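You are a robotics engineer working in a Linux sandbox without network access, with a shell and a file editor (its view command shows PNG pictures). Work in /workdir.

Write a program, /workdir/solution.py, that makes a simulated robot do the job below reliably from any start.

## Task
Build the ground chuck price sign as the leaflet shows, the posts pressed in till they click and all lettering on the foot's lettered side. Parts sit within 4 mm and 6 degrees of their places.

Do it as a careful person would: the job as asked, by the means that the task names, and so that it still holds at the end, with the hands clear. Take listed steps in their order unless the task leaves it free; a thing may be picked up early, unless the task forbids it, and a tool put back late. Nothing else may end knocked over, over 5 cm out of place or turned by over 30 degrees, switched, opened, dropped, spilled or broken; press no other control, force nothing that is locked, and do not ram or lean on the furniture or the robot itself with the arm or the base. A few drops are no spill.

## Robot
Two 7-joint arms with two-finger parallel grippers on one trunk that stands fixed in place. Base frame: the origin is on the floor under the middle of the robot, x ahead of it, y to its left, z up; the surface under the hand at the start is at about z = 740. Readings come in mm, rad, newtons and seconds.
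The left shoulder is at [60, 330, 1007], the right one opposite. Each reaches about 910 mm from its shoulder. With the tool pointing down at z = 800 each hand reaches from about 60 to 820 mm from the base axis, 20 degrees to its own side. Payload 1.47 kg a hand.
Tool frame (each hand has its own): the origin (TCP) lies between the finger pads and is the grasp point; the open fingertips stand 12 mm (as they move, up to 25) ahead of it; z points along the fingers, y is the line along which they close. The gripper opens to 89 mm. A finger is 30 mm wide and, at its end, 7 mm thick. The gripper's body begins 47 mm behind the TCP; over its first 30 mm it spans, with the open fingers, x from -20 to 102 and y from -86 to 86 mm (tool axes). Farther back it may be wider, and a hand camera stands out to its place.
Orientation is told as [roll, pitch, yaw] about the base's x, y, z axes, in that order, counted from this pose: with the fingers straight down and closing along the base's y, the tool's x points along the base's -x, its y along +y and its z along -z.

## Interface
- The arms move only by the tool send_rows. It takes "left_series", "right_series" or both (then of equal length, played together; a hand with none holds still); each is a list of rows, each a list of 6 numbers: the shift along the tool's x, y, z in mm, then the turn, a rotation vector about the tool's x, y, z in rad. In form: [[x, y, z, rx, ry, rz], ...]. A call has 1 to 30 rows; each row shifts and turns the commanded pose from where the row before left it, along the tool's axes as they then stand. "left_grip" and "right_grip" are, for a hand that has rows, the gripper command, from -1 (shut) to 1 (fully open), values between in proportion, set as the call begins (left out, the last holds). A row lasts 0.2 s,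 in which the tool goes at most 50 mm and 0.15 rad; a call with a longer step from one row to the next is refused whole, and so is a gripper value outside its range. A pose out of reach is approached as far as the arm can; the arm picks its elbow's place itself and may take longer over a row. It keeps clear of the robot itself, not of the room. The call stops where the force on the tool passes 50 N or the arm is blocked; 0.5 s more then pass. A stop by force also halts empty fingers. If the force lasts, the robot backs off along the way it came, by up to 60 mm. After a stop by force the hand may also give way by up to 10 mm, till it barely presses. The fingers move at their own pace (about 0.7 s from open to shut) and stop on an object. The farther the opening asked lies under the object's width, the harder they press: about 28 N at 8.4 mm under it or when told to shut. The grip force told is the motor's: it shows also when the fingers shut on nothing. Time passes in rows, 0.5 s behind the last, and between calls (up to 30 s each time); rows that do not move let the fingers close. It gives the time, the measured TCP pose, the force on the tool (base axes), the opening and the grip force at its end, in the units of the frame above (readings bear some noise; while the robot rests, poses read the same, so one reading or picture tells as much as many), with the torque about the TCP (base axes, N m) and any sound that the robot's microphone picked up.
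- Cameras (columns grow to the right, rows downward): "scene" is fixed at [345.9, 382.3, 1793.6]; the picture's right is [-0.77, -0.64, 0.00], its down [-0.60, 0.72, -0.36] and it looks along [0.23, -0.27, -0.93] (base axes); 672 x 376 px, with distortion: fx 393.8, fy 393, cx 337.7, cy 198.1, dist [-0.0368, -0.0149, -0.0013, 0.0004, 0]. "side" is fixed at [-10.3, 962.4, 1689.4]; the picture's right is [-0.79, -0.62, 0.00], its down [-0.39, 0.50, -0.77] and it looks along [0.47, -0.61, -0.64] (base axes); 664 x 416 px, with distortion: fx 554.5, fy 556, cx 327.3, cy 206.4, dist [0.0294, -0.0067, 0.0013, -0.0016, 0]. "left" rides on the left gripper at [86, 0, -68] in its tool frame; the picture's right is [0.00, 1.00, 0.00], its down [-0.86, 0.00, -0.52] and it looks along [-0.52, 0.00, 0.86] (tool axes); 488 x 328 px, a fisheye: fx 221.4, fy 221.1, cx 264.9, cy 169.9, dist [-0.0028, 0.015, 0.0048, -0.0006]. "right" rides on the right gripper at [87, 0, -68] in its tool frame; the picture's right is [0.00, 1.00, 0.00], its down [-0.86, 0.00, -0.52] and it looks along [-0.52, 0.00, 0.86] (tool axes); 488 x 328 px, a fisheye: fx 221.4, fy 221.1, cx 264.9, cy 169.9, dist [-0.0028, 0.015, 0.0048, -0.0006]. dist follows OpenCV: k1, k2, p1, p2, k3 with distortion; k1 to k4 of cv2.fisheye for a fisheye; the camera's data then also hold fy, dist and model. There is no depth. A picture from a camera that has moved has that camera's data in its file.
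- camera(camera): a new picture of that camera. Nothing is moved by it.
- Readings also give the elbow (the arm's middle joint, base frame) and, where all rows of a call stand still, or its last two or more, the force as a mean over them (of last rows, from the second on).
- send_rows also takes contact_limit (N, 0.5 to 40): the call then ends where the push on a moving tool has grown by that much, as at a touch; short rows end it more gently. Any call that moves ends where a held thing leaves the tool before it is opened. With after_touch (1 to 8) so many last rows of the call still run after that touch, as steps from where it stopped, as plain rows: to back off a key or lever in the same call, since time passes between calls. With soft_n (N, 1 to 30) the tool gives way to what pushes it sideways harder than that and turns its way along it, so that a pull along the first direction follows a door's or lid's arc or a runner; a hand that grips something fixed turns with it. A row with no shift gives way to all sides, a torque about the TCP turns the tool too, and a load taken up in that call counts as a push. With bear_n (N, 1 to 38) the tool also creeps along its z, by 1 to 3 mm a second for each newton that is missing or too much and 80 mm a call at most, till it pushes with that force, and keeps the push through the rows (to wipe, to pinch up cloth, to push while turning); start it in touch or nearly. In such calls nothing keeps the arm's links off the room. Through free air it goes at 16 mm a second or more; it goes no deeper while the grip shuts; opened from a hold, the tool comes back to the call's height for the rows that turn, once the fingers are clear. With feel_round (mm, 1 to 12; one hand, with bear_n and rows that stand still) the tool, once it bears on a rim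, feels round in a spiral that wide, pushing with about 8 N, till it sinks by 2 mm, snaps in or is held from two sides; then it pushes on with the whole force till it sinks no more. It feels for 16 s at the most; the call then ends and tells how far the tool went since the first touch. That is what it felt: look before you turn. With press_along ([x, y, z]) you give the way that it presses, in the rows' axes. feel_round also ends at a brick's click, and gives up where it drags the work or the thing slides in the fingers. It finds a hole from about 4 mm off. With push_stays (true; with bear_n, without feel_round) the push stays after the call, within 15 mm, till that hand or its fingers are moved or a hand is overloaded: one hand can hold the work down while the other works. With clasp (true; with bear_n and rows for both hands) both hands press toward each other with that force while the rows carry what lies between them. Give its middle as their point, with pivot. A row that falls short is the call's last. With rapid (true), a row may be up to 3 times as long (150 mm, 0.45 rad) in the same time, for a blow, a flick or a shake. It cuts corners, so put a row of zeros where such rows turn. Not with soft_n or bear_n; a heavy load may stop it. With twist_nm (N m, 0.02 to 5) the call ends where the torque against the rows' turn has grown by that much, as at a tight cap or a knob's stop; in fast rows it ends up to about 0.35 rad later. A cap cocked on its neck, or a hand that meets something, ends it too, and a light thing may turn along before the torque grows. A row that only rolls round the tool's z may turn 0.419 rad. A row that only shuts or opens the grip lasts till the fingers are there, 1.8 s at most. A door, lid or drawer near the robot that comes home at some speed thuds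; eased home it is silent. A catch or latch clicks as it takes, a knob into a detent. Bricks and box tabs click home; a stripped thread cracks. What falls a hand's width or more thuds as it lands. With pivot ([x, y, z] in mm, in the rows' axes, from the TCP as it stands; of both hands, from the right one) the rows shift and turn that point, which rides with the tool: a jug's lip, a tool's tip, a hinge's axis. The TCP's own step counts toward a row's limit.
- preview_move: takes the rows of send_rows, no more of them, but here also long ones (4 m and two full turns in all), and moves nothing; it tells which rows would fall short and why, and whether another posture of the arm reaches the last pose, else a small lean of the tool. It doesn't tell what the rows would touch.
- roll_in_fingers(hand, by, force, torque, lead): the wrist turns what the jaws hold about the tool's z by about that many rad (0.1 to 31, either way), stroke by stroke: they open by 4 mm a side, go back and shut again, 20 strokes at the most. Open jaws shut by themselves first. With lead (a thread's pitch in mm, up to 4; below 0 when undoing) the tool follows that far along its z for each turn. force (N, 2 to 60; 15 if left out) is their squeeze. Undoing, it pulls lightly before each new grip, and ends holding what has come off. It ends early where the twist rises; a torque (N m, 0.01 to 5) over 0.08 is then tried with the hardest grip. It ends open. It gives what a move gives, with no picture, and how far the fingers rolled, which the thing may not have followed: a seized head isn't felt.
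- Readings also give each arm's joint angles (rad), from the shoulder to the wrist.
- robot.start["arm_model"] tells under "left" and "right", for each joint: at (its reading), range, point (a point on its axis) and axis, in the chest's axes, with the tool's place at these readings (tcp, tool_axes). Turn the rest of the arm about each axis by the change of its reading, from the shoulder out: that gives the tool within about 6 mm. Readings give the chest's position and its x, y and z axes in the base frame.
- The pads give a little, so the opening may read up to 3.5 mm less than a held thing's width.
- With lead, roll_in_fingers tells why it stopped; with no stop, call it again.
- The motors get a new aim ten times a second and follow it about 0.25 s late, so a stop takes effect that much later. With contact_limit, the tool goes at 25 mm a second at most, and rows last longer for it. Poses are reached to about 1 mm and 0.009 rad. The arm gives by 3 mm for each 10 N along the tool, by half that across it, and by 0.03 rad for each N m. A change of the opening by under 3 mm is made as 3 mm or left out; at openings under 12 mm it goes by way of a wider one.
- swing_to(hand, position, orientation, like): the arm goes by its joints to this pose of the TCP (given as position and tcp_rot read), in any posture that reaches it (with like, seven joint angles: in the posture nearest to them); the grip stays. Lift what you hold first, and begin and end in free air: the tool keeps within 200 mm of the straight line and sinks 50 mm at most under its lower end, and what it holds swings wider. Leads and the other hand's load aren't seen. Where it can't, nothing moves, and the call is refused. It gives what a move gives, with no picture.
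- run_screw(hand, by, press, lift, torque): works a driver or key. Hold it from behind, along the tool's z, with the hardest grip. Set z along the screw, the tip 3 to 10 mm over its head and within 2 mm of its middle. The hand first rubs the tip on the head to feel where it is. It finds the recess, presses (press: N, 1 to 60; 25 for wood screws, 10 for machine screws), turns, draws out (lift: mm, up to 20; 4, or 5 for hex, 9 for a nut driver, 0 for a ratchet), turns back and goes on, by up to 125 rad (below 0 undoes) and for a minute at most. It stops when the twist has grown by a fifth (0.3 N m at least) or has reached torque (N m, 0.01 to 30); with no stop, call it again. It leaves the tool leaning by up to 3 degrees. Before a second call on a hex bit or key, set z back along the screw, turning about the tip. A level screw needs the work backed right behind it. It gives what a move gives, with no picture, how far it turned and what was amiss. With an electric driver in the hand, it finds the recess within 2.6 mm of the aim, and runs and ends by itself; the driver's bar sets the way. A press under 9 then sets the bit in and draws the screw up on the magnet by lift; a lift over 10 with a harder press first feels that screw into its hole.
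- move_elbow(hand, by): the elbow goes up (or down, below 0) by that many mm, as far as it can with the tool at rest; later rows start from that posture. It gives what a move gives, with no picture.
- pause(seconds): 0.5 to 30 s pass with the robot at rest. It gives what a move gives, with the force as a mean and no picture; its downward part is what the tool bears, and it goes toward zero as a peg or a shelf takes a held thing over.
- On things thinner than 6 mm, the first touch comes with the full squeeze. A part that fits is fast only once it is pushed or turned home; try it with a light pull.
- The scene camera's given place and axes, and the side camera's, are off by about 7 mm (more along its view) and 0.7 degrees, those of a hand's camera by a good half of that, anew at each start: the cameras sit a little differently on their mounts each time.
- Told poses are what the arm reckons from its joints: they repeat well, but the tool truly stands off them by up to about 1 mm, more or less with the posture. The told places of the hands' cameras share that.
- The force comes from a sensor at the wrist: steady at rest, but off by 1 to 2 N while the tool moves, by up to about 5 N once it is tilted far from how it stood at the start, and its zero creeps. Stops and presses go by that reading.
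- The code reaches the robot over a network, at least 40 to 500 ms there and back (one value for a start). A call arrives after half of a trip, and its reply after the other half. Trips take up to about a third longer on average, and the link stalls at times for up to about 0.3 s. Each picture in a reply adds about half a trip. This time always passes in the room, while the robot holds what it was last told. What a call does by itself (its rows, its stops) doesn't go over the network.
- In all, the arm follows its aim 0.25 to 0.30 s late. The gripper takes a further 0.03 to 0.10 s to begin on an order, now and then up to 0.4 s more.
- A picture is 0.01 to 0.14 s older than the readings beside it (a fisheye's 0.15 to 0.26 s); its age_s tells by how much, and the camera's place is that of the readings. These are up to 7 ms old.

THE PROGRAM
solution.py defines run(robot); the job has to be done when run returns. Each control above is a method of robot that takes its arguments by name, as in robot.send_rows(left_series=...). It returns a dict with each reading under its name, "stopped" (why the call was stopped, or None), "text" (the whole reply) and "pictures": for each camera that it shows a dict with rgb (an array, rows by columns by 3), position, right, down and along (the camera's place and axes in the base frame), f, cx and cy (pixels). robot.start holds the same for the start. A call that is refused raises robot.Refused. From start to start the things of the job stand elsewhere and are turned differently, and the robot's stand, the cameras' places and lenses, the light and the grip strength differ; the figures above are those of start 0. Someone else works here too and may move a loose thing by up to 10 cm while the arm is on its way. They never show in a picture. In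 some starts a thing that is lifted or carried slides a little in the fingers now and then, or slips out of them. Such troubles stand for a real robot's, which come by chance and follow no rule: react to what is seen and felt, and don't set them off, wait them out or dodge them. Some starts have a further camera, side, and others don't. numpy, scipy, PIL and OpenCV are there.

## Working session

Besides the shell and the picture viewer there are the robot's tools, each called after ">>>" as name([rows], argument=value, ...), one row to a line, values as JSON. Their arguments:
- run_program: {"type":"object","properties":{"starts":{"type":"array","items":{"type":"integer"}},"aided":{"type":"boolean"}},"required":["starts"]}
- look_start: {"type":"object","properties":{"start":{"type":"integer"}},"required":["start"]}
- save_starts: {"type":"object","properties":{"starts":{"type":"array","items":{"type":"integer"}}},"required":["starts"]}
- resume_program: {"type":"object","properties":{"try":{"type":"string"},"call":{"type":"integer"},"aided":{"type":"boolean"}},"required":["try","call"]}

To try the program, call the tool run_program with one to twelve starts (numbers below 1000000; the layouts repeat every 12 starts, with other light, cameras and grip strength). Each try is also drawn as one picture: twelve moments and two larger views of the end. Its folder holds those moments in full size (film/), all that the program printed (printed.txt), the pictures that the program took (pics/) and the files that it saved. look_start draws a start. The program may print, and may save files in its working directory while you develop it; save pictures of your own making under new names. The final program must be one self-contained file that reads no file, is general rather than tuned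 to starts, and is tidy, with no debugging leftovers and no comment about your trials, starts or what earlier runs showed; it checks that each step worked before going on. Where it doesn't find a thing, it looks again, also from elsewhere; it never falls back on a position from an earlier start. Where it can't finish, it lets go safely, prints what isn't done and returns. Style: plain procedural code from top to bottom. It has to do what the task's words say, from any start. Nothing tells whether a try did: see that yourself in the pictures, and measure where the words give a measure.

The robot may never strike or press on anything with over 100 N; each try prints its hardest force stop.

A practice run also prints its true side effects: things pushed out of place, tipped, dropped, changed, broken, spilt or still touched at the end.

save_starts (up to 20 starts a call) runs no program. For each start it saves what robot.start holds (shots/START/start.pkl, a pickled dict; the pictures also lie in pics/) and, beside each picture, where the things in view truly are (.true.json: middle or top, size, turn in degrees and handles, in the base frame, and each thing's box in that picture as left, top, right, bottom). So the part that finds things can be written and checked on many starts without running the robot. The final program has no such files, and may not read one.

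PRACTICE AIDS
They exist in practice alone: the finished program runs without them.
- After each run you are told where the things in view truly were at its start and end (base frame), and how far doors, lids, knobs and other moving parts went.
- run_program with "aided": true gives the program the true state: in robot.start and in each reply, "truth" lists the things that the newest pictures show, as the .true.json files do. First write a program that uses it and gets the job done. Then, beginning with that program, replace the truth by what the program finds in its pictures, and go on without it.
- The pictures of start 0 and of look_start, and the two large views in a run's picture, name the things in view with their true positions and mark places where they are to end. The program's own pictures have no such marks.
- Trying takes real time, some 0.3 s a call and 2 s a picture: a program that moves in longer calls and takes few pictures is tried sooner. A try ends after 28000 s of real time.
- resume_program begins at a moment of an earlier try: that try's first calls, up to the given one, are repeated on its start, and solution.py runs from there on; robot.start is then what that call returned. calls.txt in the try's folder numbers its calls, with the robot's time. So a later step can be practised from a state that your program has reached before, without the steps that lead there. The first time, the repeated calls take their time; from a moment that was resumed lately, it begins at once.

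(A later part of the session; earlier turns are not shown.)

```bash
cd /workdir && cat src/d_finding.py
```

```text
# ---------------------------------------------------------------- finding things

COLOURS = ('table', 'black', 'grey', 'white', 'yellow', 'orange', 'red', 'blue', 'any', 'no robot')
CELL = 4.0
LAYERS = 18
WHOLE_TABLE = ((150, -700), (990, 900))
# How things may rest: a turn from upright, and a height over the table for those that stand in a holder.
UPRIGHT, ON_FACE, ON_SIDE, ON_HEAD = pose(turn=np.pi / 2 * np.array([0 * X, X, Y, 2 * Y]))
RESTS = {'tile': ((ON_FACE, 0), (UPRIGHT, 0), (UPRIGHT, 9), (ON_SIDE, 0), (ON_HEAD, 0)),
         'flag': ((UPRIGHT, 9), (UPRIGHT, 0), (ON_FACE, 0)), 'panel': ((UPRIGHT, 8), (UPRIGHT, 0), (ON_FACE, 0)),
         'rail': ((UPRIGHT, 0), (ON_FACE, 0), (ON_HEAD, 0)), 'bar': ((UPRIGHT, 0), (ON_FACE, 0)),
         'post': ((ON_FACE, 0), (ON_SIDE, 0), *product([UPRIGHT], (0, 12, 20, 28, 36))), 'spare panel': ((UPRIGHT, 8),)}
POST_TOPS = TABLE + 150  # a standing post shows by its top, above this height
BEHIND_LEAFLET = box(430, (-100, 250), (0, 300))[None]  # the space whose colours come from the leaflet's drawings
ON_TABLE = (4, 4, 0.01, 1e-4, 1e-4, 0.1)
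ANYHOW = (3, 3, 3, 0.1, 0.1, 0.1)


def bits(colours):
    return sum(1 << COLOURS.index(c) for c in colours)


def log_colours(view):
    return np.log(cv2.GaussianBlur(view.rgb, (0, 0), 0.7) + 0.02)


def table_colour(views):
    """The bare table's colour in one camera, as the commonest colour where the table lies."""
    points = np.array(list(product(range(300, 800, 20), range(-500, 500, 20), [TABLE])))
    values = []
    for view in views:
        pixels = project(view, put(inv(camera_of(view)), points))
        values.append(sample(log_colours(view), pixels[in_picture(view, pixels)]))
    return np.median(np.concatenate(values), 0)


def labels_of(view):
    """For each pixel the colours it may be, and whether its line of sight misses the robot, as bits."""
    if view.labels is None:
        r, g, b = np.moveaxis(log_colours(view) - S.table_colour[view.hand], -1, 0)
        warm, cool = r - g, b - g
        plain = (abs(warm + 0.15) < 0.2) & (cool > 0.15) & (cool < 0.45)
        tests = [(abs(warm) < 0.085) & (abs(cool) < 0.15) & (r > -0.75), (r < -0.68) & (abs(warm) < 0.35) & (cool > -0.25),
                 plain & (r > -1.15) & (r < 0.1), plain & (r > -0.15), (cool < -0.3) & (warm < 0.06),
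                 (warm > 0.16) & (warm < 0.68) & (cool < -0.1), (warm > 0.5) & (cool > -0.3), warm < -0.45]
        height, width = r.shape
        pixels = np.mgrid[1.5:width:4, 1.5:height:4].T
        camera = camera_of(view)
        far = put(camera, 900 * pixel_rays(view, pixels.reshape(-1, 2)))
        coarse = in_picture(view, pixels), ~blocked(camera[:3, 3], far, view.robot, 2.0).reshape(pixels.shape[:2])
        inside, no_robot = (np.kron(mask, np.ones((4, 4), int))[:height, :width] for mask in coarse)
        view.labels = (inside * sum(test << k for k, test in enumerate(np.array(tests + [inside, no_robot], int)))).astype(np.uint16)
    return view.labels


def labels_at(view, points):
    camera = camera_of(view)
    local = put(inv(camera).astype(np.float32), points)
    u, v = np.moveaxis(np.rint(project(view, local)).astype(int), -1, 0)
    labels = labels_of(view)
    return labels[v.clip(0, labels.shape[0] - 1), u.clip(0, labels.shape[1] - 1)] * (norm(local, axis=-1) < 750)


def scan(views, zone, floor=TABLE, layers=LAYERS):
    """What each view shows at each cell of the space over a zone of the table, from a height upward."""
    xs, ys = (np.arange(low, high, CELL) for low, high in zip(*zone))
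    cells = np.stack(np.meshgrid(xs, ys, floor + CELL * (np.arange(layers) + 0.5), indexing='ij'), -1).astype(np.float32)
    labels = np.array([labels_at(view, cells) for view in views])
    return Record(views=views, floor=floor, cells=cells, labels=labels * (labels & bits(['no robot']) > 0))


def table_zone(views):
    """The lowest and highest x and y of the table's top, as far as the views show it."""
    space = scan(views, WHOLE_TABLE, layers=1)
    bare, seen = ((space.labels & bits([colour]) > 0).sum(0)[..., 0] for colour in ('table', 'any'))
    rows, columns = (np.flatnonzero(bare.sum(axis) > 0.25 * seen.sum(axis)) for axis in (1, 0))
    return space.cells[rows[[0, -1]], columns[[0, -1]], 0, :2] + [[0], [CELL]]


def evidence(space, colours, known):
    """How well the views agree that a cell is filled with these colours, leaving out what known things explain."""
    def count(mask):
        return (space.labels & mask > 0).sum(0, dtype=np.float32)
    enough_views = 2 if space.floor == TABLE else 4
    votes = (count(bits(colours)) - 1.5 * count(bits(['table']))) / np.maximum(count(bits(['any'])), enough_views)
    for item in known:
        near = norm(space.cells[:, :, 0] - middle_of(item), axis=-1) < 0.65 * norm(item.shape.size)
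        boxes, blur = (placed(item.T, BEHIND_LEAFLET), 30) if item.kind == 'leaflet' else (boxes_of([item]), 4)
        votes[near] *= distance_to(space.cells[near], boxes).min(-1) > blur * bool(set(item.shape.colours) & set(colours))
    return votes.clip(-0.3, 1)


def resting(kind, rest, height):
    """The pose of a thing that rests at this height with its middle over the origin."""
    T = rest @ pose(-SHAPES[kind].middle)
    return pose([0, 0, height - put(T, corners(SHAPES[kind].boxes))[:, 2].min()]) @ T


def template(kind, T, floor):
    """Points just within each of a resting thing's four sides, and points just outside them, in a scanned space.
    Of a post only the top counts, as its sides mirror the table."""
    boxes = placed(T, SHAPES[kind].boxes)
    low, high = corners(boxes).min(0), corners(boxes).max(0)
    low[2], high[2] = np.clip([low[2], high[2]], floor, floor + (CELL if kind == 'leaflet' else CELL * LAYERS))
    inside, outside = [], []
    for out in (X, -X, Y, -Y):
        points = np.random.default_rng(0).uniform(low, high, (1500, 3))
        points += (max(low @ out, high @ out) - 2.9 - points @ out)[:, None] * out
        near_top = distance_to(points + 4 * Z, boxes).min(1) > 0
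        points = points[(distance_to(points, boxes).min(1) < 0) & (near_top | (kind != 'post'))][:28]
        inside, outside = inside + list(points), outside + list(points + 9 * out)
    return np.array(inside), np.array(outside)


def guesses(space, votes, kind, T, most=6):
    """The likeliest places and turns for a thing in a given resting pose, each with a score."""
    seeds = np.argwhere(ndimage.maximum_filter(votes[:, :, :12].max(-1) > 0.45, 3))
    inside, outside = template(kind, T, space.floor)
    if not len(seeds) or not len(inside):
        return []
    seeds = seeds[::1 + len(seeds) // 8000]
    margin = int(norm(SHAPES[kind].size) / 2 / CELL) + 5
    padded = np.pad(votes, ((margin, margin), (margin, margin), (0, 0)))
    strides = np.array([padded.shape[1] * LAYERS, LAYERS, 1])
    first = (seeds + margin) @ strides[:2]
    turns = pose(turn=np.arange(0, np.pi, 8 / SHAPES[kind].size.max())[:, None] * Z)
    weights = np.r_[np.full(len(inside), 1 / len(inside)), np.full(len(outside), -0.6 / len(outside))]
    offsets = np.floor((put(turns, np.r_[inside, outside]) - space.floor * Z) / CELL + [0.5, 0.5, 0]).astype(int) @ strides
    scores = np.array([padded.ravel()[first[:, None] + o] @ weights.astype(np.float32) for o in offsets])
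    out = []
    for _ in range(most):
        turn, seed = np.unravel_index(scores.argmax(), scores.shape)
        if scores[turn, seed] > 0.2:
            out.append((scores[turn, seed], thing(kind, pose(space.cells[(*seeds[seed], 0)] * [1, 1, 0]) @ turns[turn] @ T)))
        scores[:, norm(seeds - seeds[seed], axis=1) * CELL < 25] = 0
    return out


def surface_shows(colours, views, item, local, others):
    """For each sight of a point on a thing's surface, whether it has one of these colours."""
    points = put(item.T, np.array(local))
    eyes = [camera_of(view)[:3, 3] for view in views]
    screens = np.concatenate([boxes_of([item]), screens_near(item, eyes, others)])
    labels = np.array([label for view, eye in zip(views, eyes) for label in
                       labels_at(view, points[~blocked(eye, points, screens) & ~blocked(eye, points, view.robot, 2.0)])], int)
    return labels[labels > 0] & bits(colours) > 0


def colour_share(views, item, others):
    """How much of a thing in view has the right colour. A post mirrors what is near: it is told by its one black end."""
    if item.kind == 'post':
        ring = [(side * x, end * y) for x, y in ((6, 9.3), (12.3, 6.5)) for side, end in product((-1, 1), repeat=2)]
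        plug, head = (surface_shows(['black'], views, item, [(x, y, z + up) for x, y in ring for up in (4, 11, 18)], others)
                      for z in (0, 139))
        return np.r_[plug, [1] * 3].mean() * np.r_[~head, [1] * 3].mean()
    body = item.shape.boxes[0]
    local = np.array([p for p in product((-1, -0.7, -0.25, 0.25, 0.7, 1), repeat=3) if np.sum(np.abs(p) == 1) == 1])
    right = surface_shows(item.shape.colours, views, item, put(body[:4], local * body[4, :3] + 0.3 * np.trunc(local)), others)
    return right.sum() / (len(right) + 1)


def best_views(views, item, most=5):
    middle = middle_of(item)
    showing = [v for v in views if in_picture(v, project(v, put(inv(camera_of(v)), middle)))[0]]
    ends = corners(boxes_of([item])[:1])
    return sorted(showing, key=lambda v: norm(camera_of(v)[:3, 3] - middle)
                  * (1 + blocked(camera_of(v)[:3, 3], ends, v.robot).mean()))[:most]


def in_own_axes(item, doubt, frame=UPRIGHT):
    """A doubt along and about a frame's axes, told in the thing's axes."""
    return np.sqrt(((item.T[:3, :3].T @ frame[:3, :3]) ** 2 @ np.reshape(doubt, (2, 3)).T ** 2).T.ravel())


def about_middle(item, motion):
    """A thing's pose after a motion that is given in the base's axes, about the thing's middle."""
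    middle = pose(middle_of(item))
    return middle @ motion @ inv(middle) @ item.T


def stands_raised(item):
    return item.T[2, 2] > 0.99 and TABLE + 6 < item.T[2, 3] < TABLE + 11


def heading_of(item):
    """Which way a thing is turned on the table, by an axis of it that lies about level."""
    x, y, _ = item.T[:3, 0 if abs(item.T[2, 0]) < 0.7 else 2]
    return np.arctan2(y, x)


def holder_under(item, kind):
    return thing(kind, pose([*item.T[:2, 3], TABLE], heading_of(item) * Z))


def best_fit(views, candidates, others, doubt, reaches=(5, 3, 2, 2), frame=UPRIGHT):
    """Fits each candidate on its own and returns the one that matches the views best; in doubt, the first."""
    for item in candidates:
        around = list(others) + ([holder_under(item, 'tile holder')] if stands_raised(item) else [])
        fit(views, [([item], in_own_axes(item, doubt, frame))], around, reaches)
        item.quality *= min(1, 0.3 + colour_share(views, item, around))
    return max(candidates, key=lambda t: (t.quality * (1.06 if t is candidates[0] else 1) - 0.25) * (t.seen + 10))


def has_room(item, known):
    """Whether a thing keeps out of the known things; only a holder may have something in it."""
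    solid = [k for k in known if ('holder' in k.kind) == ('holder' in item.kind) or 'foot' in (k.kind, item.kind)]
    return clearance(boxes_of([item]), boxes_of(solid)) > -2.5


def askew_rests(kind):
    """How a fallen part may lie: on top of something, or with an edge or an end on it."""
    size = SHAPES[kind].size
    tilts = [a * X for a in np.radians([15, 35, 55, 72, 108, 125, 145, 165])]
    rests = [(pose(turn=turn), height) for turn in tilts for height in (0, 12)]
    rests += [(pose(turn=side * np.arctan(rise / size[0]) * Y) @ ON_FACE, height)
              for side, rise, height in product((-1, 1), (12, 22, 34), (0, 12))]
    rests += [(pose(turn=side * np.arctan(rise / size[2]) * X) @ ON_FACE, 0)
              for side, rise in product((-1, 1), (14, 28)) if size[2] > 100]
    return rests + list(product((ON_FACE, ON_SIDE, UPRIGHT), (0, 12, 20, 36)))


def find(space, kinds, known, least=0.45, askew=False):
    """The best match in a scanned space for one of these kinds of thing, or None."""
    votes = evidence(space, SHAPES[kinds[0]].colours, known)
    found = [(score, item, (kind, n)) for kind in kinds
             for n, (rest, height) in enumerate(askew_rests(kind) if askew else RESTS.get(kind, [(UPRIGHT, 0)]))
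             for score, item in guesses(space, votes, kind, resting(kind, rest, (space.floor if askew else TABLE) + height))]
    found.sort(key=lambda guess: -guess[0])
    matches = []
    while found and len(matches) < (5 if askew else 1):
        top, leader, _ = found[0]
        here = [norm(middle_of(item) - middle_of(leader)) < 45 for _, item, _ in found]
        best_per_rest = {}
        for (score, item, rest), near in zip(found, here):
            if near and score > 0.6 * top:
                best_per_rest.setdefault(rest, item)
        rivals = list(best_per_rest.values())[:14]
        rivals += [thing(t.kind, about_middle(t, FACING_AWAY)) for t in rivals if abs(t.T[2, 2]) < 0.99]
        found = [guess for guess, near in zip(found, here) if not near]
        best = best_fit(best_views(space.views, leader), rivals, known, ANYHOW if askew else ON_TABLE)
        if best.quality > least and has_room(best, known):
            matches.append((best.quality + top, best))
    return max(matches, key=lambda match: match[0], default=(0, None))[1]


def posts_in(holder, views, known):
    """The posts that stand in a holder, the likeliest first."""
    posts = [thing('post', holder.T @ pose([x, 0, 8])) for x in range(-112, 113, 4)]
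    for post in posts:
        fit(best_views(views, post, 4), [([post], (1.5, 0.1, 0.1, 1e-3, 1e-3, 1e-3))], known, (2, 2))
    posts.sort(key=lambda t: -t.quality)
    return [t for k, t in enumerate(posts) if all(norm(middle_of(t) - middle_of(o)) > 30 for o in posts[:k])]


def true_up_mounts(views, item):
    """Turns each camera about the fingers until all its views agree on where a thing lies on the table."""
    shared = {hand: Record(T=np.eye(4)) for hand in HANDS}
    for view in views:
        view.slack = shared[view.hand]
    fit(views, [([item], in_own_axes(item, ON_TABLE))], reaches=(5, 4, 3, 3, 2, 2), slack=(0.2, 0.005))
    for hand in HANDS:
        S.mount[hand] = shared[hand].T @ S.mount[hand]
    for view in views:
        view.slack = Record(T=np.eye(4))
```

```bash
cd /workdir && cat src/g_looking.py
```

```text
# ---------------------------------------------------------------- reading the lettering

# The signs that tiles may bear, and the lines GROUND CHUCK, PRICE PER POUND and SPECIAL.
TILE_SIGNS = '$3.98467'
TILE_ART = """
    .....++..... ............ ............ ............ ............ ............ ............ ............
    .....##..... ............ ............ ............ ............ ............ ............ ............
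    ...+####.... ..++++++++.. ............ ....+##+.... ...+####+... ....+++..... ....+##+.... ..########..
    ..+######+.. ..########+. ............ ..+######... ..+######+.. ...+##+..... ...######+.. ..########..
    ..###++###.. ..+#######+. ............ ..###++###.. ..###.+###.. ...###...... ..###++##+.. ..##+++###..
    ..##+..+##+. ......+###.. ............ ..###..+##.. ..##+..+##.. ...##+...... ..##+..###.. ..++...##+..
    ..##+...##+. .....+###... ............ ..##+..+##.. ..##+..+##.. ..+##+...... ..##+..+++.. ......+##+..
    ..###....... ....+###.... ............ ..##+..+##+. ..###..###.. ..###....... ..##++++.... ......+##...
    ..+###+..... ....####+... ............ ..###..###+. ..+######... .+##+..+++.. ..#######... ......###...
    ...+####+... .....++##+.. ............ ..+#######+. ...######... .+##+..##+.. ..#######+.. ......##+...
    .....####+.. .......+##.. ............ ...#######+. ..###++##+.. .###+++###.. ..###..###.. .....+##+...
    ......+###.. ........##+. ............ ....++++##+. ..##+..+##.. .#########+. ..##+..+##.. .....###....
    .+##...+##+. ..++....##+. ............ ..+++..+##+. ..##+..+##.. .++#######+. ..##+..+##.. .....##+....
    .+##+...##+. ..###..+##+. ............ ..###..+##+. ..##+..+##.. ....+++###+. ..##+..###.. ....+##+....
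    ..###++###+. ..###..+##.. .....##..... ..+##++###.. ..###++###.. .......###.. ..###++###.. ....###.....
    ..+######+.. ..+######+.. ....+##+.... ...######+.. ..+######+.. .......###.. ...######+.. ....###.....
    ...+####+... ...+#####... .....##..... ....####+... ...+####+... .......+#+.. ....+##+.... ...+##+.....
    .....##..... .....++..... ............ ............ ............ ............ ............ ............
    .....++..... ............ ............ ............ ............ ............ ............ ............"""
LINE_ART = {'panel': """
    ####+.+######..######..##..+##.+##+.+##.+#####+.....+####+..##..+#+.##+..##..+####+..##.+#
    +..++.+#+..##++##..##+.##..+##.####++##.##+..##+...+#+..++..##..+#+.##+..##.+#+..++..##+#+
    ++###.+#####+.+##..+#+.##..+##.+#######.##+..##+...+#+......#######.##+..##.+#+......####+
    +.+##.###.##+.+##..###+##+.+##.###.####.##+..##+...+##..+#..##..+##.##+..##.+##..++..##++#
    ####+.+#+..##..######..+#####..##+..###.######+.....+####+..##..+#+..#####+..+####+..##..+""", 'rail': """
    .+####+####++#++###++####...####+####++####...####++####.##.##+##.##+####+
    .+#+#####+####+#+.+++#+.....##+####+..##+##+..##+####++#+##.##+#####+#+.##
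    .+####+####+####+...+##+....####+###+.+####...####+##..#+#+.##+#####+#+.#+
    .+#+...##+#++#+##++++#+.....##...##+..+#+#+...##...+#++#+##+##+#++##+#+.#+
    .+#....#+.#++#.+##+.+###+...#+...+###+++.++...#+....+##+..+##..++.++.+#++.""", 'flag': """
    ####+++######+####+++.#######++##..+####..+##+..
    #++++.###.+##+###+....##+..++.###..#####+..##+..
    ####+.######+.+###+...##+.....+##..##+###.+##+..
    +++##+###.....+##.....##+..++.+##.+######++##+..
    ####+++#+.....+##++++.+##+##+.+#++###++##++#####"""}
INKED = {'tile': 0.1, 'foot': 0.15, 'rail': 0.13, 'panel': 0.13, 'flag': 0.08}  # a lettered face's least contrast


def face_in(view, item, T):
    """The lettered area of a thing at pose T: its brightness (NaN where hidden) and the pixels it gets per mm."""
    half, low, high = item.shape.text
    depth = item.shape.boxes[0][4, 1] + 0.4
    points = put(T, np.array([[x, -depth, z] for z in range(high, low - 1, -1) for x in range(-half, half + 1)]))
    eye = camera_of(view)[:3, 3]
    pixels = project(view, put(inv(camera_of(view)), points))
    screens = np.concatenate([placed(T, item.shape.boxes), screens_near(item, [eye], S.things)])
    shown = in_picture(view, pixels) & ~blocked(eye, points, screens) & ~blocked(eye, points, view.robot, 2.5)
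    brightness = np.where(shown, np.log(sample(view.rgb, pixels)[:, 1] + 0.03), np.nan).reshape(high - low + 1, -1)
    slopes = [np.diff(pixels.reshape(*brightness.shape, 2), axis=axis).mean((0, 1)) for axis in (0, 1)]
    return Record(brightness=brightness, shown=shown.mean(), detail=np.linalg.svd(slopes)[1][1])


def best_face(views, item, T):
    """The best sight of the face that is the lettered one at pose T, or None if no view shows it well."""
    faces = [face_in(view, item, T) for view in views]
    faces = [f for f in faces if f.detail > 0.5 and f.shown > (0.8 if item.kind == 'tile' else 0.33)]
    return max(faces, key=lambda f: f.detail * f.shown ** 4, default=None)


def strokes(face):
    """A face's brightness without its slow changes along the lines of text."""
    shown = np.isfinite(face.brightness)
    total, count = (ndimage.uniform_filter1d(v, 21, 1) for v in (np.where(shown, face.brightness, 0), 1.0 * shown))
    return face.brightness - total / np.maximum(count, 1e-3)


def likeness(face, rows, dark_to_light='.+#'):
    """How well a face's marks match a drawing, at the best of small shifts."""
    shown = np.isfinite(face.brightness)

    def marks(picture):
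        fine, broad = (ndimage.gaussian_filter(np.where(shown, picture, 0), blur)[shown]
                       / ndimage.gaussian_filter(1.0 * shown, blur)[shown] for blur in (1, 6))
        return unit(fine - broad)

    drawn = cv2.resize(np.array([[dark_to_light.index(c) for c in row] for row in rows], float), shown.shape[::-1])
    seen = marks(np.exp(face.brightness))
    return max(seen @ marks(ndimage.shift(drawn, by, order=0, mode='nearest')) for by in product(range(-2, 3), repeat=2))


def read_glyph(face):
    """The sign on a tile's face, or None if it is not plain to read."""
    scores = [likeness(face, TILE_ART.split()[k::len(TILE_SIGNS)], '#+.') for k in range(len(TILE_SIGNS))]
    second, best = np.sort(scores)[-2:]
    return TILE_SIGNS[np.argmax(scores)] if best > 0.75 and 1 - best < 0.75 * (1 - second) else None


def head_over_heels(item):
    return pose(item.shape.middle, np.pi * Y) @ pose(-item.shape.middle)


def turn_frame(item, half_turn):
    """Notes that a thing lies the other way round than was thought."""
    item.T, item.home = item.T @ half_turn, item.home @ half_turn
    for held in S.held.values():
        if held and held.item is item:
            held.grip = half_turn @ held.grip


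def read_lettering(item, views):
    """Learns what the views tell about which face of a thing is lettered, which way up, and with what."""
    faces = [best_face(views, item, T) for T in (item.T, item.T @ FACING_AWAY)]
    if not any(faces):
        return
    front, back = (np.nanstd(strokes(face)) if face else INKED[item.kind] for face in faces)
    if back > front:
        turn_frame(item, FACING_AWAY)
        item.sign = None
    item.sided, face = True, faces[int(back > front)]
    if item.sign or face is None or max(front, back) < INKED[item.kind]:
        return
    if item.kind == 'tile':
        item.sign = read_glyph(face)
    elif item.kind in LINE_ART:
        rows = LINE_ART[item.kind].split()
        upright = likeness(face, rows)
        inverted = likeness(face, [row[::-1] for row in rows[::-1]]) if item.kind != 'flag' else 0
        if max(upright, inverted) > 0.55:
            turn_frame(item, UPRIGHT if upright > inverted else head_over_heels(item))
            item.sign = item.kind
    else:
        item.sign = item.kind


# ---------------------------------------------------------------- looking round

# Where a hand takes pictures of the table: how far ahead and to its own side, how far it turns inward and leans ahead.
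STATIONS = (((400, 0, 0, 0), (400, 260, 0, 0), (420, 500, 0, 0), (620, 490, 0, 0), (620, 260, 0, 0), (620, 50, 0, 0),
             (680, 70, 0, 0.45), (700, 330, 0, 0.45)),
            ((470, 130, 0.5, 0), (640, 160, 1.3, 0), (700, 400, 1.0, 0.3), (520, 600, 0.8, 0.2), (330, 380, 0.3, 0)),
            ((330, 60, -0.6, 0), (560, 30, -1.2, 0.2), (560, 330, -0.7, 0.3), (600, 480, 2.0, 0), (560, 150, 2.4, 0)))
# How many things of each kind to look for; kinds that look alike are sought together.
STOCK = ({'leaflet': 1}, {'panel': 1}, {'spare panel': 1}, {'flag': 1}, {'tile': 12}, {'bar': 1, 'rail': 1},
         {'tile holder': 2, 'post holder': 1})


def look(*hands):
    """Fresh views from the cameras of these hands."""
    act('pause', seconds=0.5)
    robot = np.concatenate([arm_boxes(hand, loaded=False) for hand in HANDS])
    return [make_view(hand, S.robot.camera(camera=hand)['pictures'][hand], tool_now(hand), robot) for hand in hands]


def tour():
    """Views of the table from high up, by one free hand after the other; each tour takes other stations."""
    views = []
    for hand in [hand for hand in HANDS if not S.held[hand]]:
        side = np.sign(S.arm[hand].points[1, 1])
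        park(OTHER[hand])
        set_gap(hand, OPEN)
        tools = np.array([pose([x, side * y, 1010], -side * turn * Z) @ pose(turn=(0.09 - lean) * Y) @ POINTING_DOWN
                          for x, y, turn, lean in STATIONS[S.tours % len(STATIONS)]])
        q, reached = inverse(hand, tools)
        for posture in q[reached]:
            if path := find_path(hand, posture, surroundings(hand)):
                follow(hand, path)
                views += look(hand)
        park(hand)
    S.tours += 1
    return views


def of_kind(*kinds):
    return [t for t in S.things if t.kind in kinds]


def is_built_in(item):
    return any(item is part for part in S.sign)


def is_held(item):
    return any(held and held.item is item for held in S.held.values())


def loose(kind):
    return [t for t in of_kind(kind) if not is_built_in(t)]


def others_than(item):
    return [t for t in S.things if t is not item]


def is_still_there(item, views):
    same = best_fit(best_views(views, item), [thing(item.kind, item.T)], others_than(item), ON_TABLE, (2, 2))
    return same.seen < 12 or same.quality > 0.6 * min(item.quality, 0.6) and norm(middle_of(same) - middle_of(item)) < 4


def add_holder(item, views):
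    """If an upright panel or flag stands in a holder, notes the holder and sets the part in its middle."""
    kind = item.kind.split()[-1] + ' holder'
    nearby = [thing(kind, holder_under(item, kind).T @ pose(across * Y)) for across in (0, -9, 9)]
    holder = best_fit(best_views(views, item), nearby, S.things, ON_TABLE, (8, 5, 3, 2, 2))
    if holder.quality > 0.3:
        item.T = holder.T @ pose(RESTS[item.kind][0][1] * Z)
        S.things += [holder] if has_room(holder, S.things) else []


def follow_foot(space):
    """Moves the sign to where its foot is seen, if the foot matches better there than where it was."""
    others = [t for t in S.things if not is_built_in(t)]
    if found := find(space, ['foot'], others, 0.3):
        best = best_fit(best_views(space.views, found), [thing('foot', S.foot.T), found], others, ON_TABLE)
        T = best.T if best.T[:3, 0] @ S.foot.T[:3, 0] > 0 else best.T @ FACING_AWAY
        for part in S.sign[::-1]:
            part.T = T @ inv(S.foot.T) @ part.T


def take_stock(views):
    """Brings the list of things up to date with these views; returns the space that they show."""
    S.things = [t for t in S.things if is_built_in(t) or is_held(t) or is_still_there(t, views)]
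    zone = table_zone(views)
    space = scan(views, zone)
    follow_foot(space)
    for counts in STOCK:
        while (kinds := [kind for kind in counts if len(of_kind(kind)) < counts[kind]]) and (
                item := find(space, kinds, S.things, 0 if 'leaflet' in counts else 0.38)):
            S.things.append(item)
            if item.kind == 'leaflet' and item.T[0, 1] < 0:
                item.T = item.T @ FACING_AWAY
            if item.kind in ('panel', 'spare panel', 'flag') and item.T[2, 2] > 0.9:
                add_holder(item, views)
    for holder in of_kind('post holder') if len(of_kind('post')) < 2 else ():
        for post in posts_in(holder, views, S.things)[:2]:
            if post.quality > 0.28 and len(of_kind('post')) < 2 and has_room(post, of_kind('post')):
                S.things.append(post)
    for heights in (space, scan(views, zone, POST_TOPS)) if len(of_kind('post')) < 2 else ():
        while len(of_kind('post')) < 2 and (item := find(heights, ['post'], S.things, 0.4)):
            S.things.append(item)
    return space


def first_look():
    """Learns how the cameras sit and see, and finds the foot and everything else."""
    S.views += tour()
    for hand in HANDS:
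        own = [view for view in S.views if view.hand == hand]
        S.mount[hand] = find_mount(own, gap_now(hand))
        S.table_colour[hand] = table_colour(own)
    for view in S.views:
        view.labels = None
    S.foot = find(scan(S.views, table_zone(S.views)), ['foot'], [], 0.15)
    if not S.foot:
        raise Setback('the foot was not found')
    true_up_mounts(S.views, S.foot)
    S.things, S.sign = [S.foot], [S.foot]
    take_stock(S.views)


def search(kind):
    """Looks over the table anew. If that shows no further part of the given kind, it takes the best match for one
    that lies askew, on the table or on the sign; such a match is passed over the next time."""
    S.views = S.views[-20:] + tour()
    known = loose(kind)
    space, S.missing = take_stock(S.views), None
    if kind in RESTS and all(any(t is k for k in known) for t in loose(kind)):
        round_sign = S.foot.T[:2, 3] + np.array([[-200], [200]])
        on_sign = (scan(S.views, round_sign, TABLE + SEATS[part][0]) for part in ('tile', 'bar'))
        matches = (find(where, [kind], S.things + S.guessed, 0.3, askew=True) for where in chain([space], on_sign))
        item = next(filter(None, matches), None)
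        S.things, S.guessed = (S.things + [item], S.guessed + [thing(kind, item.T)]) if item else (S.things, [])


def face_points(item):
    half, low, high = item.shape.text
    return put(item.T, np.array(list(product((-half, 0, half), [-item.shape.boxes[0][4, 1] - 1], (low, high)))))


def view_of(hands, points, facing, cone, distances=(190, 300), **options):
    """Takes the first of these hands that can see the points to a viewpoint, and returns that hand."""
    for hand in hands:
        path = plan_view(hand, points, facing, cone, distances, **options)
        if path:
            follow(hand, path)
            return hand
    return None


def on_the_table(item, T):
    """A pose lowered or raised till the thing touches the table."""
    return pose((TABLE - put(T, corners(item.shape.boxes))[:, 2].min()) * Z) @ T


def settle(item, views):
    """Fits a resting thing to close views, also moved, turned about or leaning; returns how well it fits."""
    others = others_than(item)
    holders = [t for t in others if 'holder' in t.kind and distance_to(item.T[:3, 3], boxes_of([t]))[0] < 0]
    if holders and stands_raised(item):
        fit(views, [([item, holders[0]], (1.5, 1.5, 0.01, 1e-4, 1e-4, 0.02))], others, (5, 3, 2, 2))
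        best = best_fit(views, [thing(item.kind, item.T)], others, (1, 1, 0.01, 0.005, 0.005, 0.005))
    else:
        poses = [about_middle(item, pose(turn=a * Z)) for a in (0, 0.12, -0.12)]
        poses += [item.T @ head_over_heels(item)] * (item.kind not in ('foot', 'panel') and not item.sign)
        around = middle_of(item)[:2] + np.array([[-1], [1]]) * (item.shape.size.max() / 2 + 110)
        poses += [rival.T for rival in [find(scan(views, around), [item.kind], others)] if rival]
        best = best_fit(views, [thing(item.kind, T) for T in poses], others, ON_TABLE, (8, 5, 3, 2, 2))
        leans = [about_middle(best, pose(turn=best.T[:3, :3] @ (a * axis))) for a in (0.25, -0.25)
                 for axis in (X, Y, Z) if abs(best.T[2, :3] @ axis) < 0.7]
        leaning = best_fit(views, [thing(item.kind, T) for T in [best.T] + [on_the_table(best, T) for T in leans]],
                           others, ANYHOW, (8, 5, 3, 2, 2))
        if leaning.quality > 1.15 * best.quality + 0.03:
            best = leaning
            best.T = max(best.T, on_the_table(best, best.T), key=lambda T: T[2, 3])
    if best.quality > 0.3:
        if norm(step_between(item.T, best.T)[3:]) > 0.5:
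            item.sign, item.sided = None, False
        item.T, item.quality = best.T, best.quality
    return best.quality


def refit_neighbours(item, views):
    """Sets the places of the things that lie close round a part by close views of it."""
    for other in others_than(item):
        if not is_built_in(other) and 2 < clearance(boxes_of([other]), boxes_of([item]), 50) < 45:
            same = best_fit(views, [thing(other.kind, other.T)], others_than(other), (2, 2, 0.01, 1e-4, 1e-4, 0.02), (4, 3, 2, 2))
            if same.quality > 0.4 and same.seen > 25:
                other.T = same.T


def forget(item, views=()):
    """Notes that a thing is not where it was, and that older views of the table no longer hold."""
    S.things = S.things if item is S.foot else others_than(item)
    S.views, S.tours, S.missing = list(views), 0, item.kind


def nearest_hands(point):
    return sorted(HANDS, key=lambda hand: norm(S.arm[hand].points[1] - point))


def examine(item):
    """Looks closely at a resting thing until its pose is certain, and reads it if a camera can get to its face."""
    middle = middle_of(item)
    hands = nearest_hands(middle)
    toward = unit((S.arm[hands[0]].points[1] - middle) * [1, 1, 0])
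    if item.shape.text and abs(item.T[2, 1]) < 0.5:
        toward = item.T[:3, 1] * np.sign(item.T[:3, 1] @ toward)
    top = corners(boxes_of([item])[:1])
    top = top[top[:, 2] >= middle[2]] + 2 * Z
    views, quality = [], 0.0
    for turn in (0.7, -0.7, 0, 1.6, -1.6, np.pi):
        hand = view_of(hands, top, Z + pose(turn=turn * Z)[:3, :3] @ toward, 0.4)
        views += look(hand) if hand else []
        if hand and len(views) > 1:
            quality = settle(item, views)
            if quality > 0.45 or quality < 0.3 and len(views) > 2:
                break
    if quality < 0.3 and len(views) > 1:
        forget(item, views)
        raise Setback(f'the {item.kind} is not where it was')
    if norm(middle_of(item) - middle) > 30:
        S.views = []
        raise Setback(f'the {item.kind} has moved')
    if len(views) > 1:
        refit_neighbours(item, views)
    if item.shape.text:
        if not item.sided and item.T[:3, 1] @ (toward + Z) > 0:
            turn_frame(item, FACING_AWAY)
        read_lettering(item, views)
        for _ in range(2):
            if item.sign or item.T[2, 1] > 0.5:
                break
            hand = view_of(hands, face_points(item), 0.6 * Z - item.T[:3, 1], 0.45, (165, 240))
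            read_lettering(item, look(hand) if hand else [])
```

```bash
cd /workdir && cat src/h_handling.py
```

```text
# ---------------------------------------------------------------- handling parts

IN_FINGERS = (4, 1, 4, 0.012, 0.1, 0.007)  # how far a held part may be off, in the tool's axes
SIGN_DOUBT = (1.0, 1.0, 0.01, 1e-4, 1e-4, 0.005)
TOOL_DOUBT = (0.8, 0.004)
# Tries at setting a part into an opening: how far aside of the aim, and with how many newtons.
PROBES = ((0, 0, 8), (0, 0, 11), (0, 1.5, 13), (0, -1.5, 13), (1.8, 0, 13), (-1.8, 0, 13))


def creep(hand, goal, limit):
    """Moves slowly in a straight line and stops at a touch of `limit` newtons."""
    return straight(hand, goal, 5.0, contact_limit=limit)


def edge_in(hand, goal, limit):
    """Brings open fingers round a part, and tells whether they got there."""
    if not creep(hand, goal, limit) and norm(step_between(tool_now(hand), goal)[:3]) > 1.8:
        creep(hand, goal, limit)
    return norm(step_between(tool_now(hand), goal)[:3]) < 3.5


def close_on(hand, item, grip, width, skew=0.0):
    """Shuts the fingers, and tells whether they have found a part of that width."""
    set_gap(hand, 0)
    if width - 4.5 < gap_now(hand) < width + 2.5 + 30 * abs(skew):
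        S.held[hand] = Record(item=item, grip=grip, width=width, misses=0)
    return S.held[hand] is not None


def let_go(hand, spare=SPARE_GAP):
    width, S.held[hand] = S.held[hand].width, None
    set_gap(hand, width + spare)


def get_clear(hand):
    """Draws a hand back from whatever it is close to."""
    tool, boxes, fixed = tool_now(hand), load_boxes(hand), surroundings(hand)
    if clearance(placed(tool, boxes), fixed) < 15:
        way = max((Z, -tool[:3, 2], unit(Z - tool[:3, 2])),
                  key=lambda w: clearance(placed(pose(np.outer((10, 25, 60), w)) @ tool, boxes), fixed).sum())
        creep(hand, pose(60 * way) @ tool, 12)


def touch_top(item, point, way=0 * Z):
    """Sets shut fingertips down on a part, with room to go on along a way; returns that hand, or None."""
    headings = heading_of(item) + np.arange(8) * np.pi / 4
    options = []
    for hand in HANDS:
        outward = unit((point - S.arm[hand].points[1]) * [1, 1, 0])
        leans = np.repeat([0 * Z] + [angle * pose(turn=aside * Z)[:3, :3] @ np.cross(outward, Z)
                                     for angle, aside in product((0.2, 0.35, 0.5, 0.65), (0, -0.8, 0.8, np.pi))], 8, axis=0)
        tools = pose(point, leans) @ pose(turn=np.outer(np.resize(headings, len(leans)), Z)) @ POINTING_DOWN @ pose(-tip(0) * Z)
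        coming, going = (postures(hand, tools, line, hand_boxes(0), obstacles(item), 1) for line in (40 * Z, way))
        cost = coming.cost + going.cost + 12 * norm(leans, axis=1) + effort(hand, coming.outer)
        options += [(cost[k], hand, tools[k], coming.outer[k]) for k in cheapest(cost, 1)]
    if not options:
        return None
    _, hand, tool, posture = min(options, key=lambda option: option[0])
    set_gap(hand, 0)
    travel(hand, posture)
    straight(hand, pose(40 * Z) @ tool)
    creep(hand, pose(-5 * Z) @ tool, 4)
    return hand


def bearing_down(hand, force):
    return {'bear_n': force, 'press_along': (-tool_now(hand)[2, :3]).tolist()}


def lift_off(hand):
    """Takes a hand up from a press. The second move takes up what the arm had given under the load."""
    above = pose(40 * Z) @ tool_now(hand)
    straight(hand, above, 20)
    straight(hand, above)


def drag(item):
    """Draws a part that no grip fits on into open room, with the fingertips on its top."""
    boxes, fixed, middle = boxes_of([item]), boxes_of(others_than(item)), put(item.T, item.shape.boxes[0][:3, 3])[0]
    column = middle + np.arange(200)[:, None] * Z
    top = column[distance_to(column, boxes).min(1) > 0][0]
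    headings = heading_of(item) + np.arange(24) * np.pi / 12
    ways = np.array([length * np.array([np.cos(a), np.sin(a), 0]) for length in (20, 45, 80, 130, 190, 260) for a in headings])
    room = clearance(placed(pose(ways[:, None] * np.linspace(0, 1, 11)[:, None] + Z), boxes), fixed, 35)
    jammed = np.maximum(0, np.minimum(room[:, 0], 0) - room.min(1))
    astray = np.maximum(0, abs(middle + ways - [520, 0, 0])[:, :2] - [170, 440]).sum(1)
    ways = ways[cheapest(6 * jammed - room[:, -1] + norm(ways, axis=1) / 10 + astray / 3, 40)]
    helpful = (way for way in ways if can_pick(item, pose(way) @ item.T, round_about(item)))
    for way in chain(helpful, ways):
        if hand := touch_top(item, top, way):
            shift(hand, way, 6, **bearing_down(hand, 6))
            lift_off(hand)
            item.T, S.views = pose(way) @ item.T, []
            return
    raise Setback(f'no hand can reach the {item.kind}')


def pick_up(item, plan):
    """Takes a resting part and lifts it. One that stays askew in the fingers counts as missed, and is laid down again."""
    hand, grip, rise = plan.hand, S.grips[item.kind].T[plan.index], rise_for(item) * Z
    set_gap(hand, plan.width + plan.spare)
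    travel(hand, plan.posture)
    seen = best_fit(look(hand), [thing(item.kind, item.T)], others_than(item), (2, 2, 0.01, 1e-4, 1e-4, 0.01))
    if seen.seen > 12 and (seen.quality < 0.25 or norm(middle_of(seen) - middle_of(item)) > 5):
        raise Setback(f'the {item.kind} has moved')
    item.home, S.views = about_middle(seen, pose(turn=plan.skew * Z)), []
    goal = item.home @ grip
    straight(hand, pose(rise) @ goal)
    got_there = edge_in(hand, goal, 6)
    item.bumps = 0 if got_there else item.bumps + 1
    if not (got_there and close_on(hand, item, grip, plan.width, plan.skew)):
        set_gap(hand, plan.width + plan.spare)
        shift(hand, rise)
        raise Setback(f'the {hand} hand missed the {item.kind}')
    held = S.held[hand]
    if plan.skew and gap_now(hand) > plan.width + 1.2:
        item.home, held.width, held.misses = seen.T, gap_now(hand), 2
    held.grip = inv(item.home) @ tool_now(hand)
    if creep(hand, pose(rise) @ goal, 20):
        raise Setback(f'the {item.kind} caught on something')


def squared(item, grip):
    """A grip with the part flat and centred between the pads."""
    closing, at = np.round(grip[:3, 1]), grip[:3, 3]
    square = pose(turn=np.cross(grip[:3, 1], closing)) @ grip
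    square[:3, 3] = at - closing * ((at - item.shape.middle) @ closing)
    return square


def measure_held(hand, views):
    """Finds how a part sits in the fingers, in which it may have slid a little, or a lot."""
    held, tool = S.held[hand], tool_now(hand)
    pads, grip = pose((tip(held.width) - 8) * Z), squared(held.item, held.grip)
    little = [np.eye(4)] + [T for s in (1, -1) for T in (pose(7 * s * X), pose(7 * s * Z), pose(turn=0.15 * s * Y))]
    a_lot = [pose([x, 0, z], a * Y) for x, z, a in product((0, -12, 12, -24, 24), (0, -12, 12), (0, -0.25, 0.25, -0.5, 0.5))]
    for slides, least in ((little, 0.38), (a_lot, 0.25)):
        best = best_fit(views, [thing(held.item.kind, tool @ pads @ slide @ inv(pads) @ inv(grip)) for slide in slides],
                        others_than(held.item), IN_FINGERS, (8, 5, 3, 2, 2), tool)
        if best.quality > least:
            held.item.T, held.grip = best.T, inv(best.T) @ tool
            break
    return best.quality


def show(hand):
    """Holds a part's lettered face before the other hand's camera, and reads it."""
    held, item = S.held[hand], S.held[hand].item
    toward = unit(np.array([-0.1, -np.sign(S.arm[hand].points[1, 1]), 0.3]))
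    T = meeting_poses(item)
    cost = unhandiness(hand, T @ held.grip) ** 2 + 3 * (1 + T[:, :3, 1] @ toward)
    k = cheapest(cost, 80)
    rated = postures(hand, T[k] @ held.grip, 0 * Z, load_boxes(hand), obstacles(), 35)
    held.misses += 1
    for n in cheapest(rated.cost + cost[k] + effort(hand, rated.inner), 12)[held.misses - 1::3]:
        travel(hand, rated.inner[n])
        if view_of([OTHER[hand]], face_points(item), -item.T[:3, 1], 0.5, (170, 230)):
            break
    views = look(*HANDS)
    measure_held(hand, views)
    read_lettering(item, views)
    if item.sign:
        held.misses = 0


def hand_over(giver, plan):
    """Passes the held part to the other hand."""
    held, taker = S.held[giver], OTHER[giver]
    item = held.item
    set_gap(taker, plan.width + SPARE_GAP)
    travel(giver, plan.giving)
    travel(taker, plan.taking, make_way=False)
    measure_held(giver, look(*HANDS))
    if room_for_two(held.grip, held.width, Record(T=plan.grip[None], width=np.array([plan.width])))[0] < 1:
        raise Setback(f'the {item.kind} has slid in the fingers')
    goal = item.T @ plan.grip
    straight(taker, goal @ pose(-RISE * Z))
    if not (edge_in(taker, goal, 5) and close_on(taker, item, plan.grip, plan.width)):
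        set_gap(taker, plan.width + SPARE_GAP)
        straight(taker, goal @ pose(-RISE * Z))
        held.misses += 1
        raise Setback(f'the {taker} hand missed the {item.kind}')
    let_go(giver)
    straight(giver, tool_now(giver) @ pose(-60 * Z))


def set_down(hand, goal):
    """Lowers the tool till its load rests; if that stops on the rim of a holder's pocket, it feels about."""
    for *offset, force in PROBES:
        creep(hand, pose([*offset, -3]) @ goal, force / 2)
        height = tool_now(hand)[2, 3] - goal[2, 3]
        if height < 6:
            return
        straight(hand, pose([*offset, height + 5]) @ goal)


def lay_down(hand, at_home):
    """Lays the held part on a free spot within easy reach, or back where it was."""
    held, item = S.held[hand], S.held[hand].item
    rests = np.array([resting(item.kind, rest @ flip, TABLE) for rest in (ON_FACE, ON_SIDE, UPRIGHT) for flip in (UPRIGHT, FACING_AWAY)])
    rests = rests[(rests @ held.grip)[:, 2, 2] < -0.3]
    spots = np.array([pose([x, y, 0], a * Z) for x, y, a in product((380, 440, 500), range(-400, 401, 50), np.arange(8) * np.pi / 4)])
    T = np.concatenate([item.home[None], (spots[:, None] @ rests).reshape(-1, 4, 4)])
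    middles = put(T, item.shape.middle)[:, 0]
    room = clearance(placed(T, item.shape.boxes), obstacles()[len(ROOM):], 70)
    cost = np.where(room > 20, abs(middles - [440, 0, TABLE]) @ [0.004, 0.002, 0.2] - room / 25, np.inf)
    cost[0] = -10 if at_home else 10
    k = np.union1d(cheapest(cost, 200), [0])
    rated = postures(hand, T[k] @ held.grip, RISE * Z, finger_room(held.width, 8), obstacles(), -1.5)
    for n in cheapest(rated.cost + cost[k], 1):
        travel(hand, rated.outer[n])
        set_down(hand, T[k[n]] @ held.grip)
        break
    else:
        creep(hand, pose((TABLE - tool_now(hand)[2, 3]) * Z) @ tool_now(hand), 4)
    let_go(hand, 8)
    shift(hand, RISE * Z)
    item.T, S.views = on_the_table(item, item.T) if item.T[2, 3] < TABLE else item.T, []


def measure_sign(views):
    """Fits the sign, as far as it is built, to the views; returns how well it fits."""
    fit(views, [(S.sign, SIGN_DOUBT)], S.things, (5, 4, 3, 2, 2), TOOL_DOUBT)
    return sum(t.quality * t.seen for t in S.sign) / (sum(t.seen for t in S.sign) + 1e-6)


def seated_pose(seat, height):
    return S.foot.T @ pose(height * Z) @ seat


def height_over(item, seat):
    return (inv(S.foot.T @ seat) @ item.T)[2, 3]


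def take_aim(hand, plan):
    """Measures the sign and the held part with both cameras, and checks that the plan still holds."""
    views = look(*HANDS)
    if measure_sign(views) < 0.2:
        forget(S.foot)
        raise Setback('the sign is not where it was')
    measure_held(hand, views)
    slide = step_between(plan.grip, S.held[hand].grip)
    if norm(slide[:3]) > 6 or norm(slide[3:]) > 0.12:
        raise Setback(f'the {S.held[hand].item.kind} has slid in the fingers')


def sign_front():
    """The level direction from the sign toward the robot."""
    return -S.foot.T[:3, 1] * np.sign(S.foot.T[0, 1])


def watch(hand, item, plan):
    """Brings the free hand's camera to where it sees the part enter its seat, across the sight of the other camera."""
    held, entry = S.held[hand], seated_pose(plan.seat, SEATS[item.kind][1] + 3)
    half = item.shape.boxes[0][4, :3]
    points = put(entry, np.array(list(product((-half[0], half[0]), (-half[1] - 4, half[1] + 4), (0, 12)))))
    lowered = np.concatenate([np.concatenate([link_boxes(hand, q[None])[0], placed(forward(hand, q[None])[0][0], load_boxes(hand))])
                              for q in (plan.inner, (plan.inner + plan.outer) / 2)])
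    screens = np.concatenate([obstacles(), link_boxes(hand, plan.outer[None])[0], placed(entry @ held.grip, hand_boxes(held.width))])
    distances = (170, 260) if half[0] < 60 else (220, 300)
    along, front = S.foot.T[:3, 0], sign_front()
    along = along * np.sign(along @ S.arm[OTHER[hand]].points[1])
    sights = [(2 * along + front + Z, 0.55), (-2 * along + front + Z, 0.55)] * int(abs(held.grip[0, 1]) > 0.5)
    return any(view_of([OTHER[hand]], points, facing, cone, distances, extra=lowered, screens=screens)
               for facing, cone in sights + [(2 * front + Z, 0.7), (front + Z, 1.2)])


def put_in(hand, plan):
    """Lowers the held part into its seat and lets it go there."""
    held, item = S.held[hand], S.held[hand].item
    entry = SEATS[item.kind][1]

    def tool_at(height, offset=(0, 0)):
        return seated_pose(pose([*offset, 0]) @ plan.seat, height) @ held.grip

    S.placing, S.clicks = Record(item=item, seat=plan.seat, has_fallen=True), 0
    travel(hand, plan.outer)
    watch(hand, item, plan)
    take_aim(hand, plan)
    straight(hand, tool_at(arrival(item.kind)), 20)
    for *offset, force in PROBES:
        creep(hand, tool_at(entry + 8), 8)
        take_aim(hand, plan)
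        creep(hand, tool_at(entry + 6, offset), 8)
        creep(hand, tool_at(-6, offset), force)
        if height_over(item, plan.seat) < 4.5:
            break
        straight(hand, pose((entry + 8 - height_over(item, plan.seat)) * Z) @ tool_now(hand), 15)
    else:
        straight(hand, tool_at(arrival(item.kind)), 20)
        held.misses += 1
        forget(S.foot)
        raise Setback(f'the {item.kind} did not go in')
    S.placing.has_fallen = False
    let_go(hand, plan.spare)
    shift(hand, arrival(item.kind) * Z, 25)


def views_of_sign(points, distances=(190, 280)):
    """Views of a piece of the sign from the robot's side, one from the left and one from the right."""
    views = []
    for hand in HANDS:
        park(hand)
        set_gap(hand, OPEN)
    for side in (1, -1):
        hand = view_of(nearest_hands(points.mean(0)), points, 2.5 * sign_front() + Z + side * S.foot.T[:3, 0], 0.5, distances)
        views += look(hand) if hand else []
    return views


def seen_at_seat(item, seat, views, has_fallen=False):
    """The best match for a part in or over its seat, and whether that is in the seat."""
    measure_sign(views)
    heights = range(0, SEATS[item.kind][1] + 8 if has_fallen else 7, 6)
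    doubt = (1.5, 1, 2, 0.004 if item.kind in ('rail', 'bar') else 0.02, 0.02, 0.02)
    best = best_fit(views, [thing(item.kind, seated_pose(seat, height)) for height in heights], others_than(item), doubt,
                    frame=S.foot.T)
    error = step_between(seated_pose(seat, 0), best.T)
    return best, best.quality > (0.33 if has_fallen else 0.22) and norm(error[:3]) < 3.8 and norm(error[3:]) < 0.08


def check_seat(item, seat, has_fallen):
    """Adds a part that has left the hand over the sign to the sign, if it is seen in its seat."""
    item.T, S.things, S.placing = seated_pose(seat, 0), others_than(item) + [item], None
    best, is_seated = seen_at_seat(item, seat, look(*HANDS), has_fallen)
    if not is_seated:
        views = views_of_sign(corners(boxes_of([item])[:1]) + 15 * sign_front())
        best, is_seated = seen_at_seat(item, seat, views, has_fallen)
    if not is_seated:
        item.T = best.T
        if best.quality < (0.4 if has_fallen else 0.25):
            forget(item)
        raise Setback(f'the {item.kind} is not in its seat')
    item.T = seated_pose(seat, 0)
    S.sign.append(item)
    S.unpressed = item if item.kind == 'post' and not S.clicks else None


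def press_home(post):
    """Presses on a post's top with shut fingers until it clicks."""
    hand = touch_top(post, put(post.T, post.shape.size * Z)[0])
    if hand is None:
        raise Setback('no hand can press the post')
    for force in (20, 29, 38, 38):
        if not S.clicks:
            act('send_rows', **{hand + '_series': [[0.0] * 6] * 10}, **bearing_down(hand, force))
    lift_off(hand)
    if not S.clicks:
        post.tried.append(('press', hand))
        if sum(what == 'press' for what, _ in post.tried) < 3:
            raise Setback('the post did not click')
        print('Not sure: a post was pressed as hard as the hand may, but no click was heard.')
    S.unpressed = None
```

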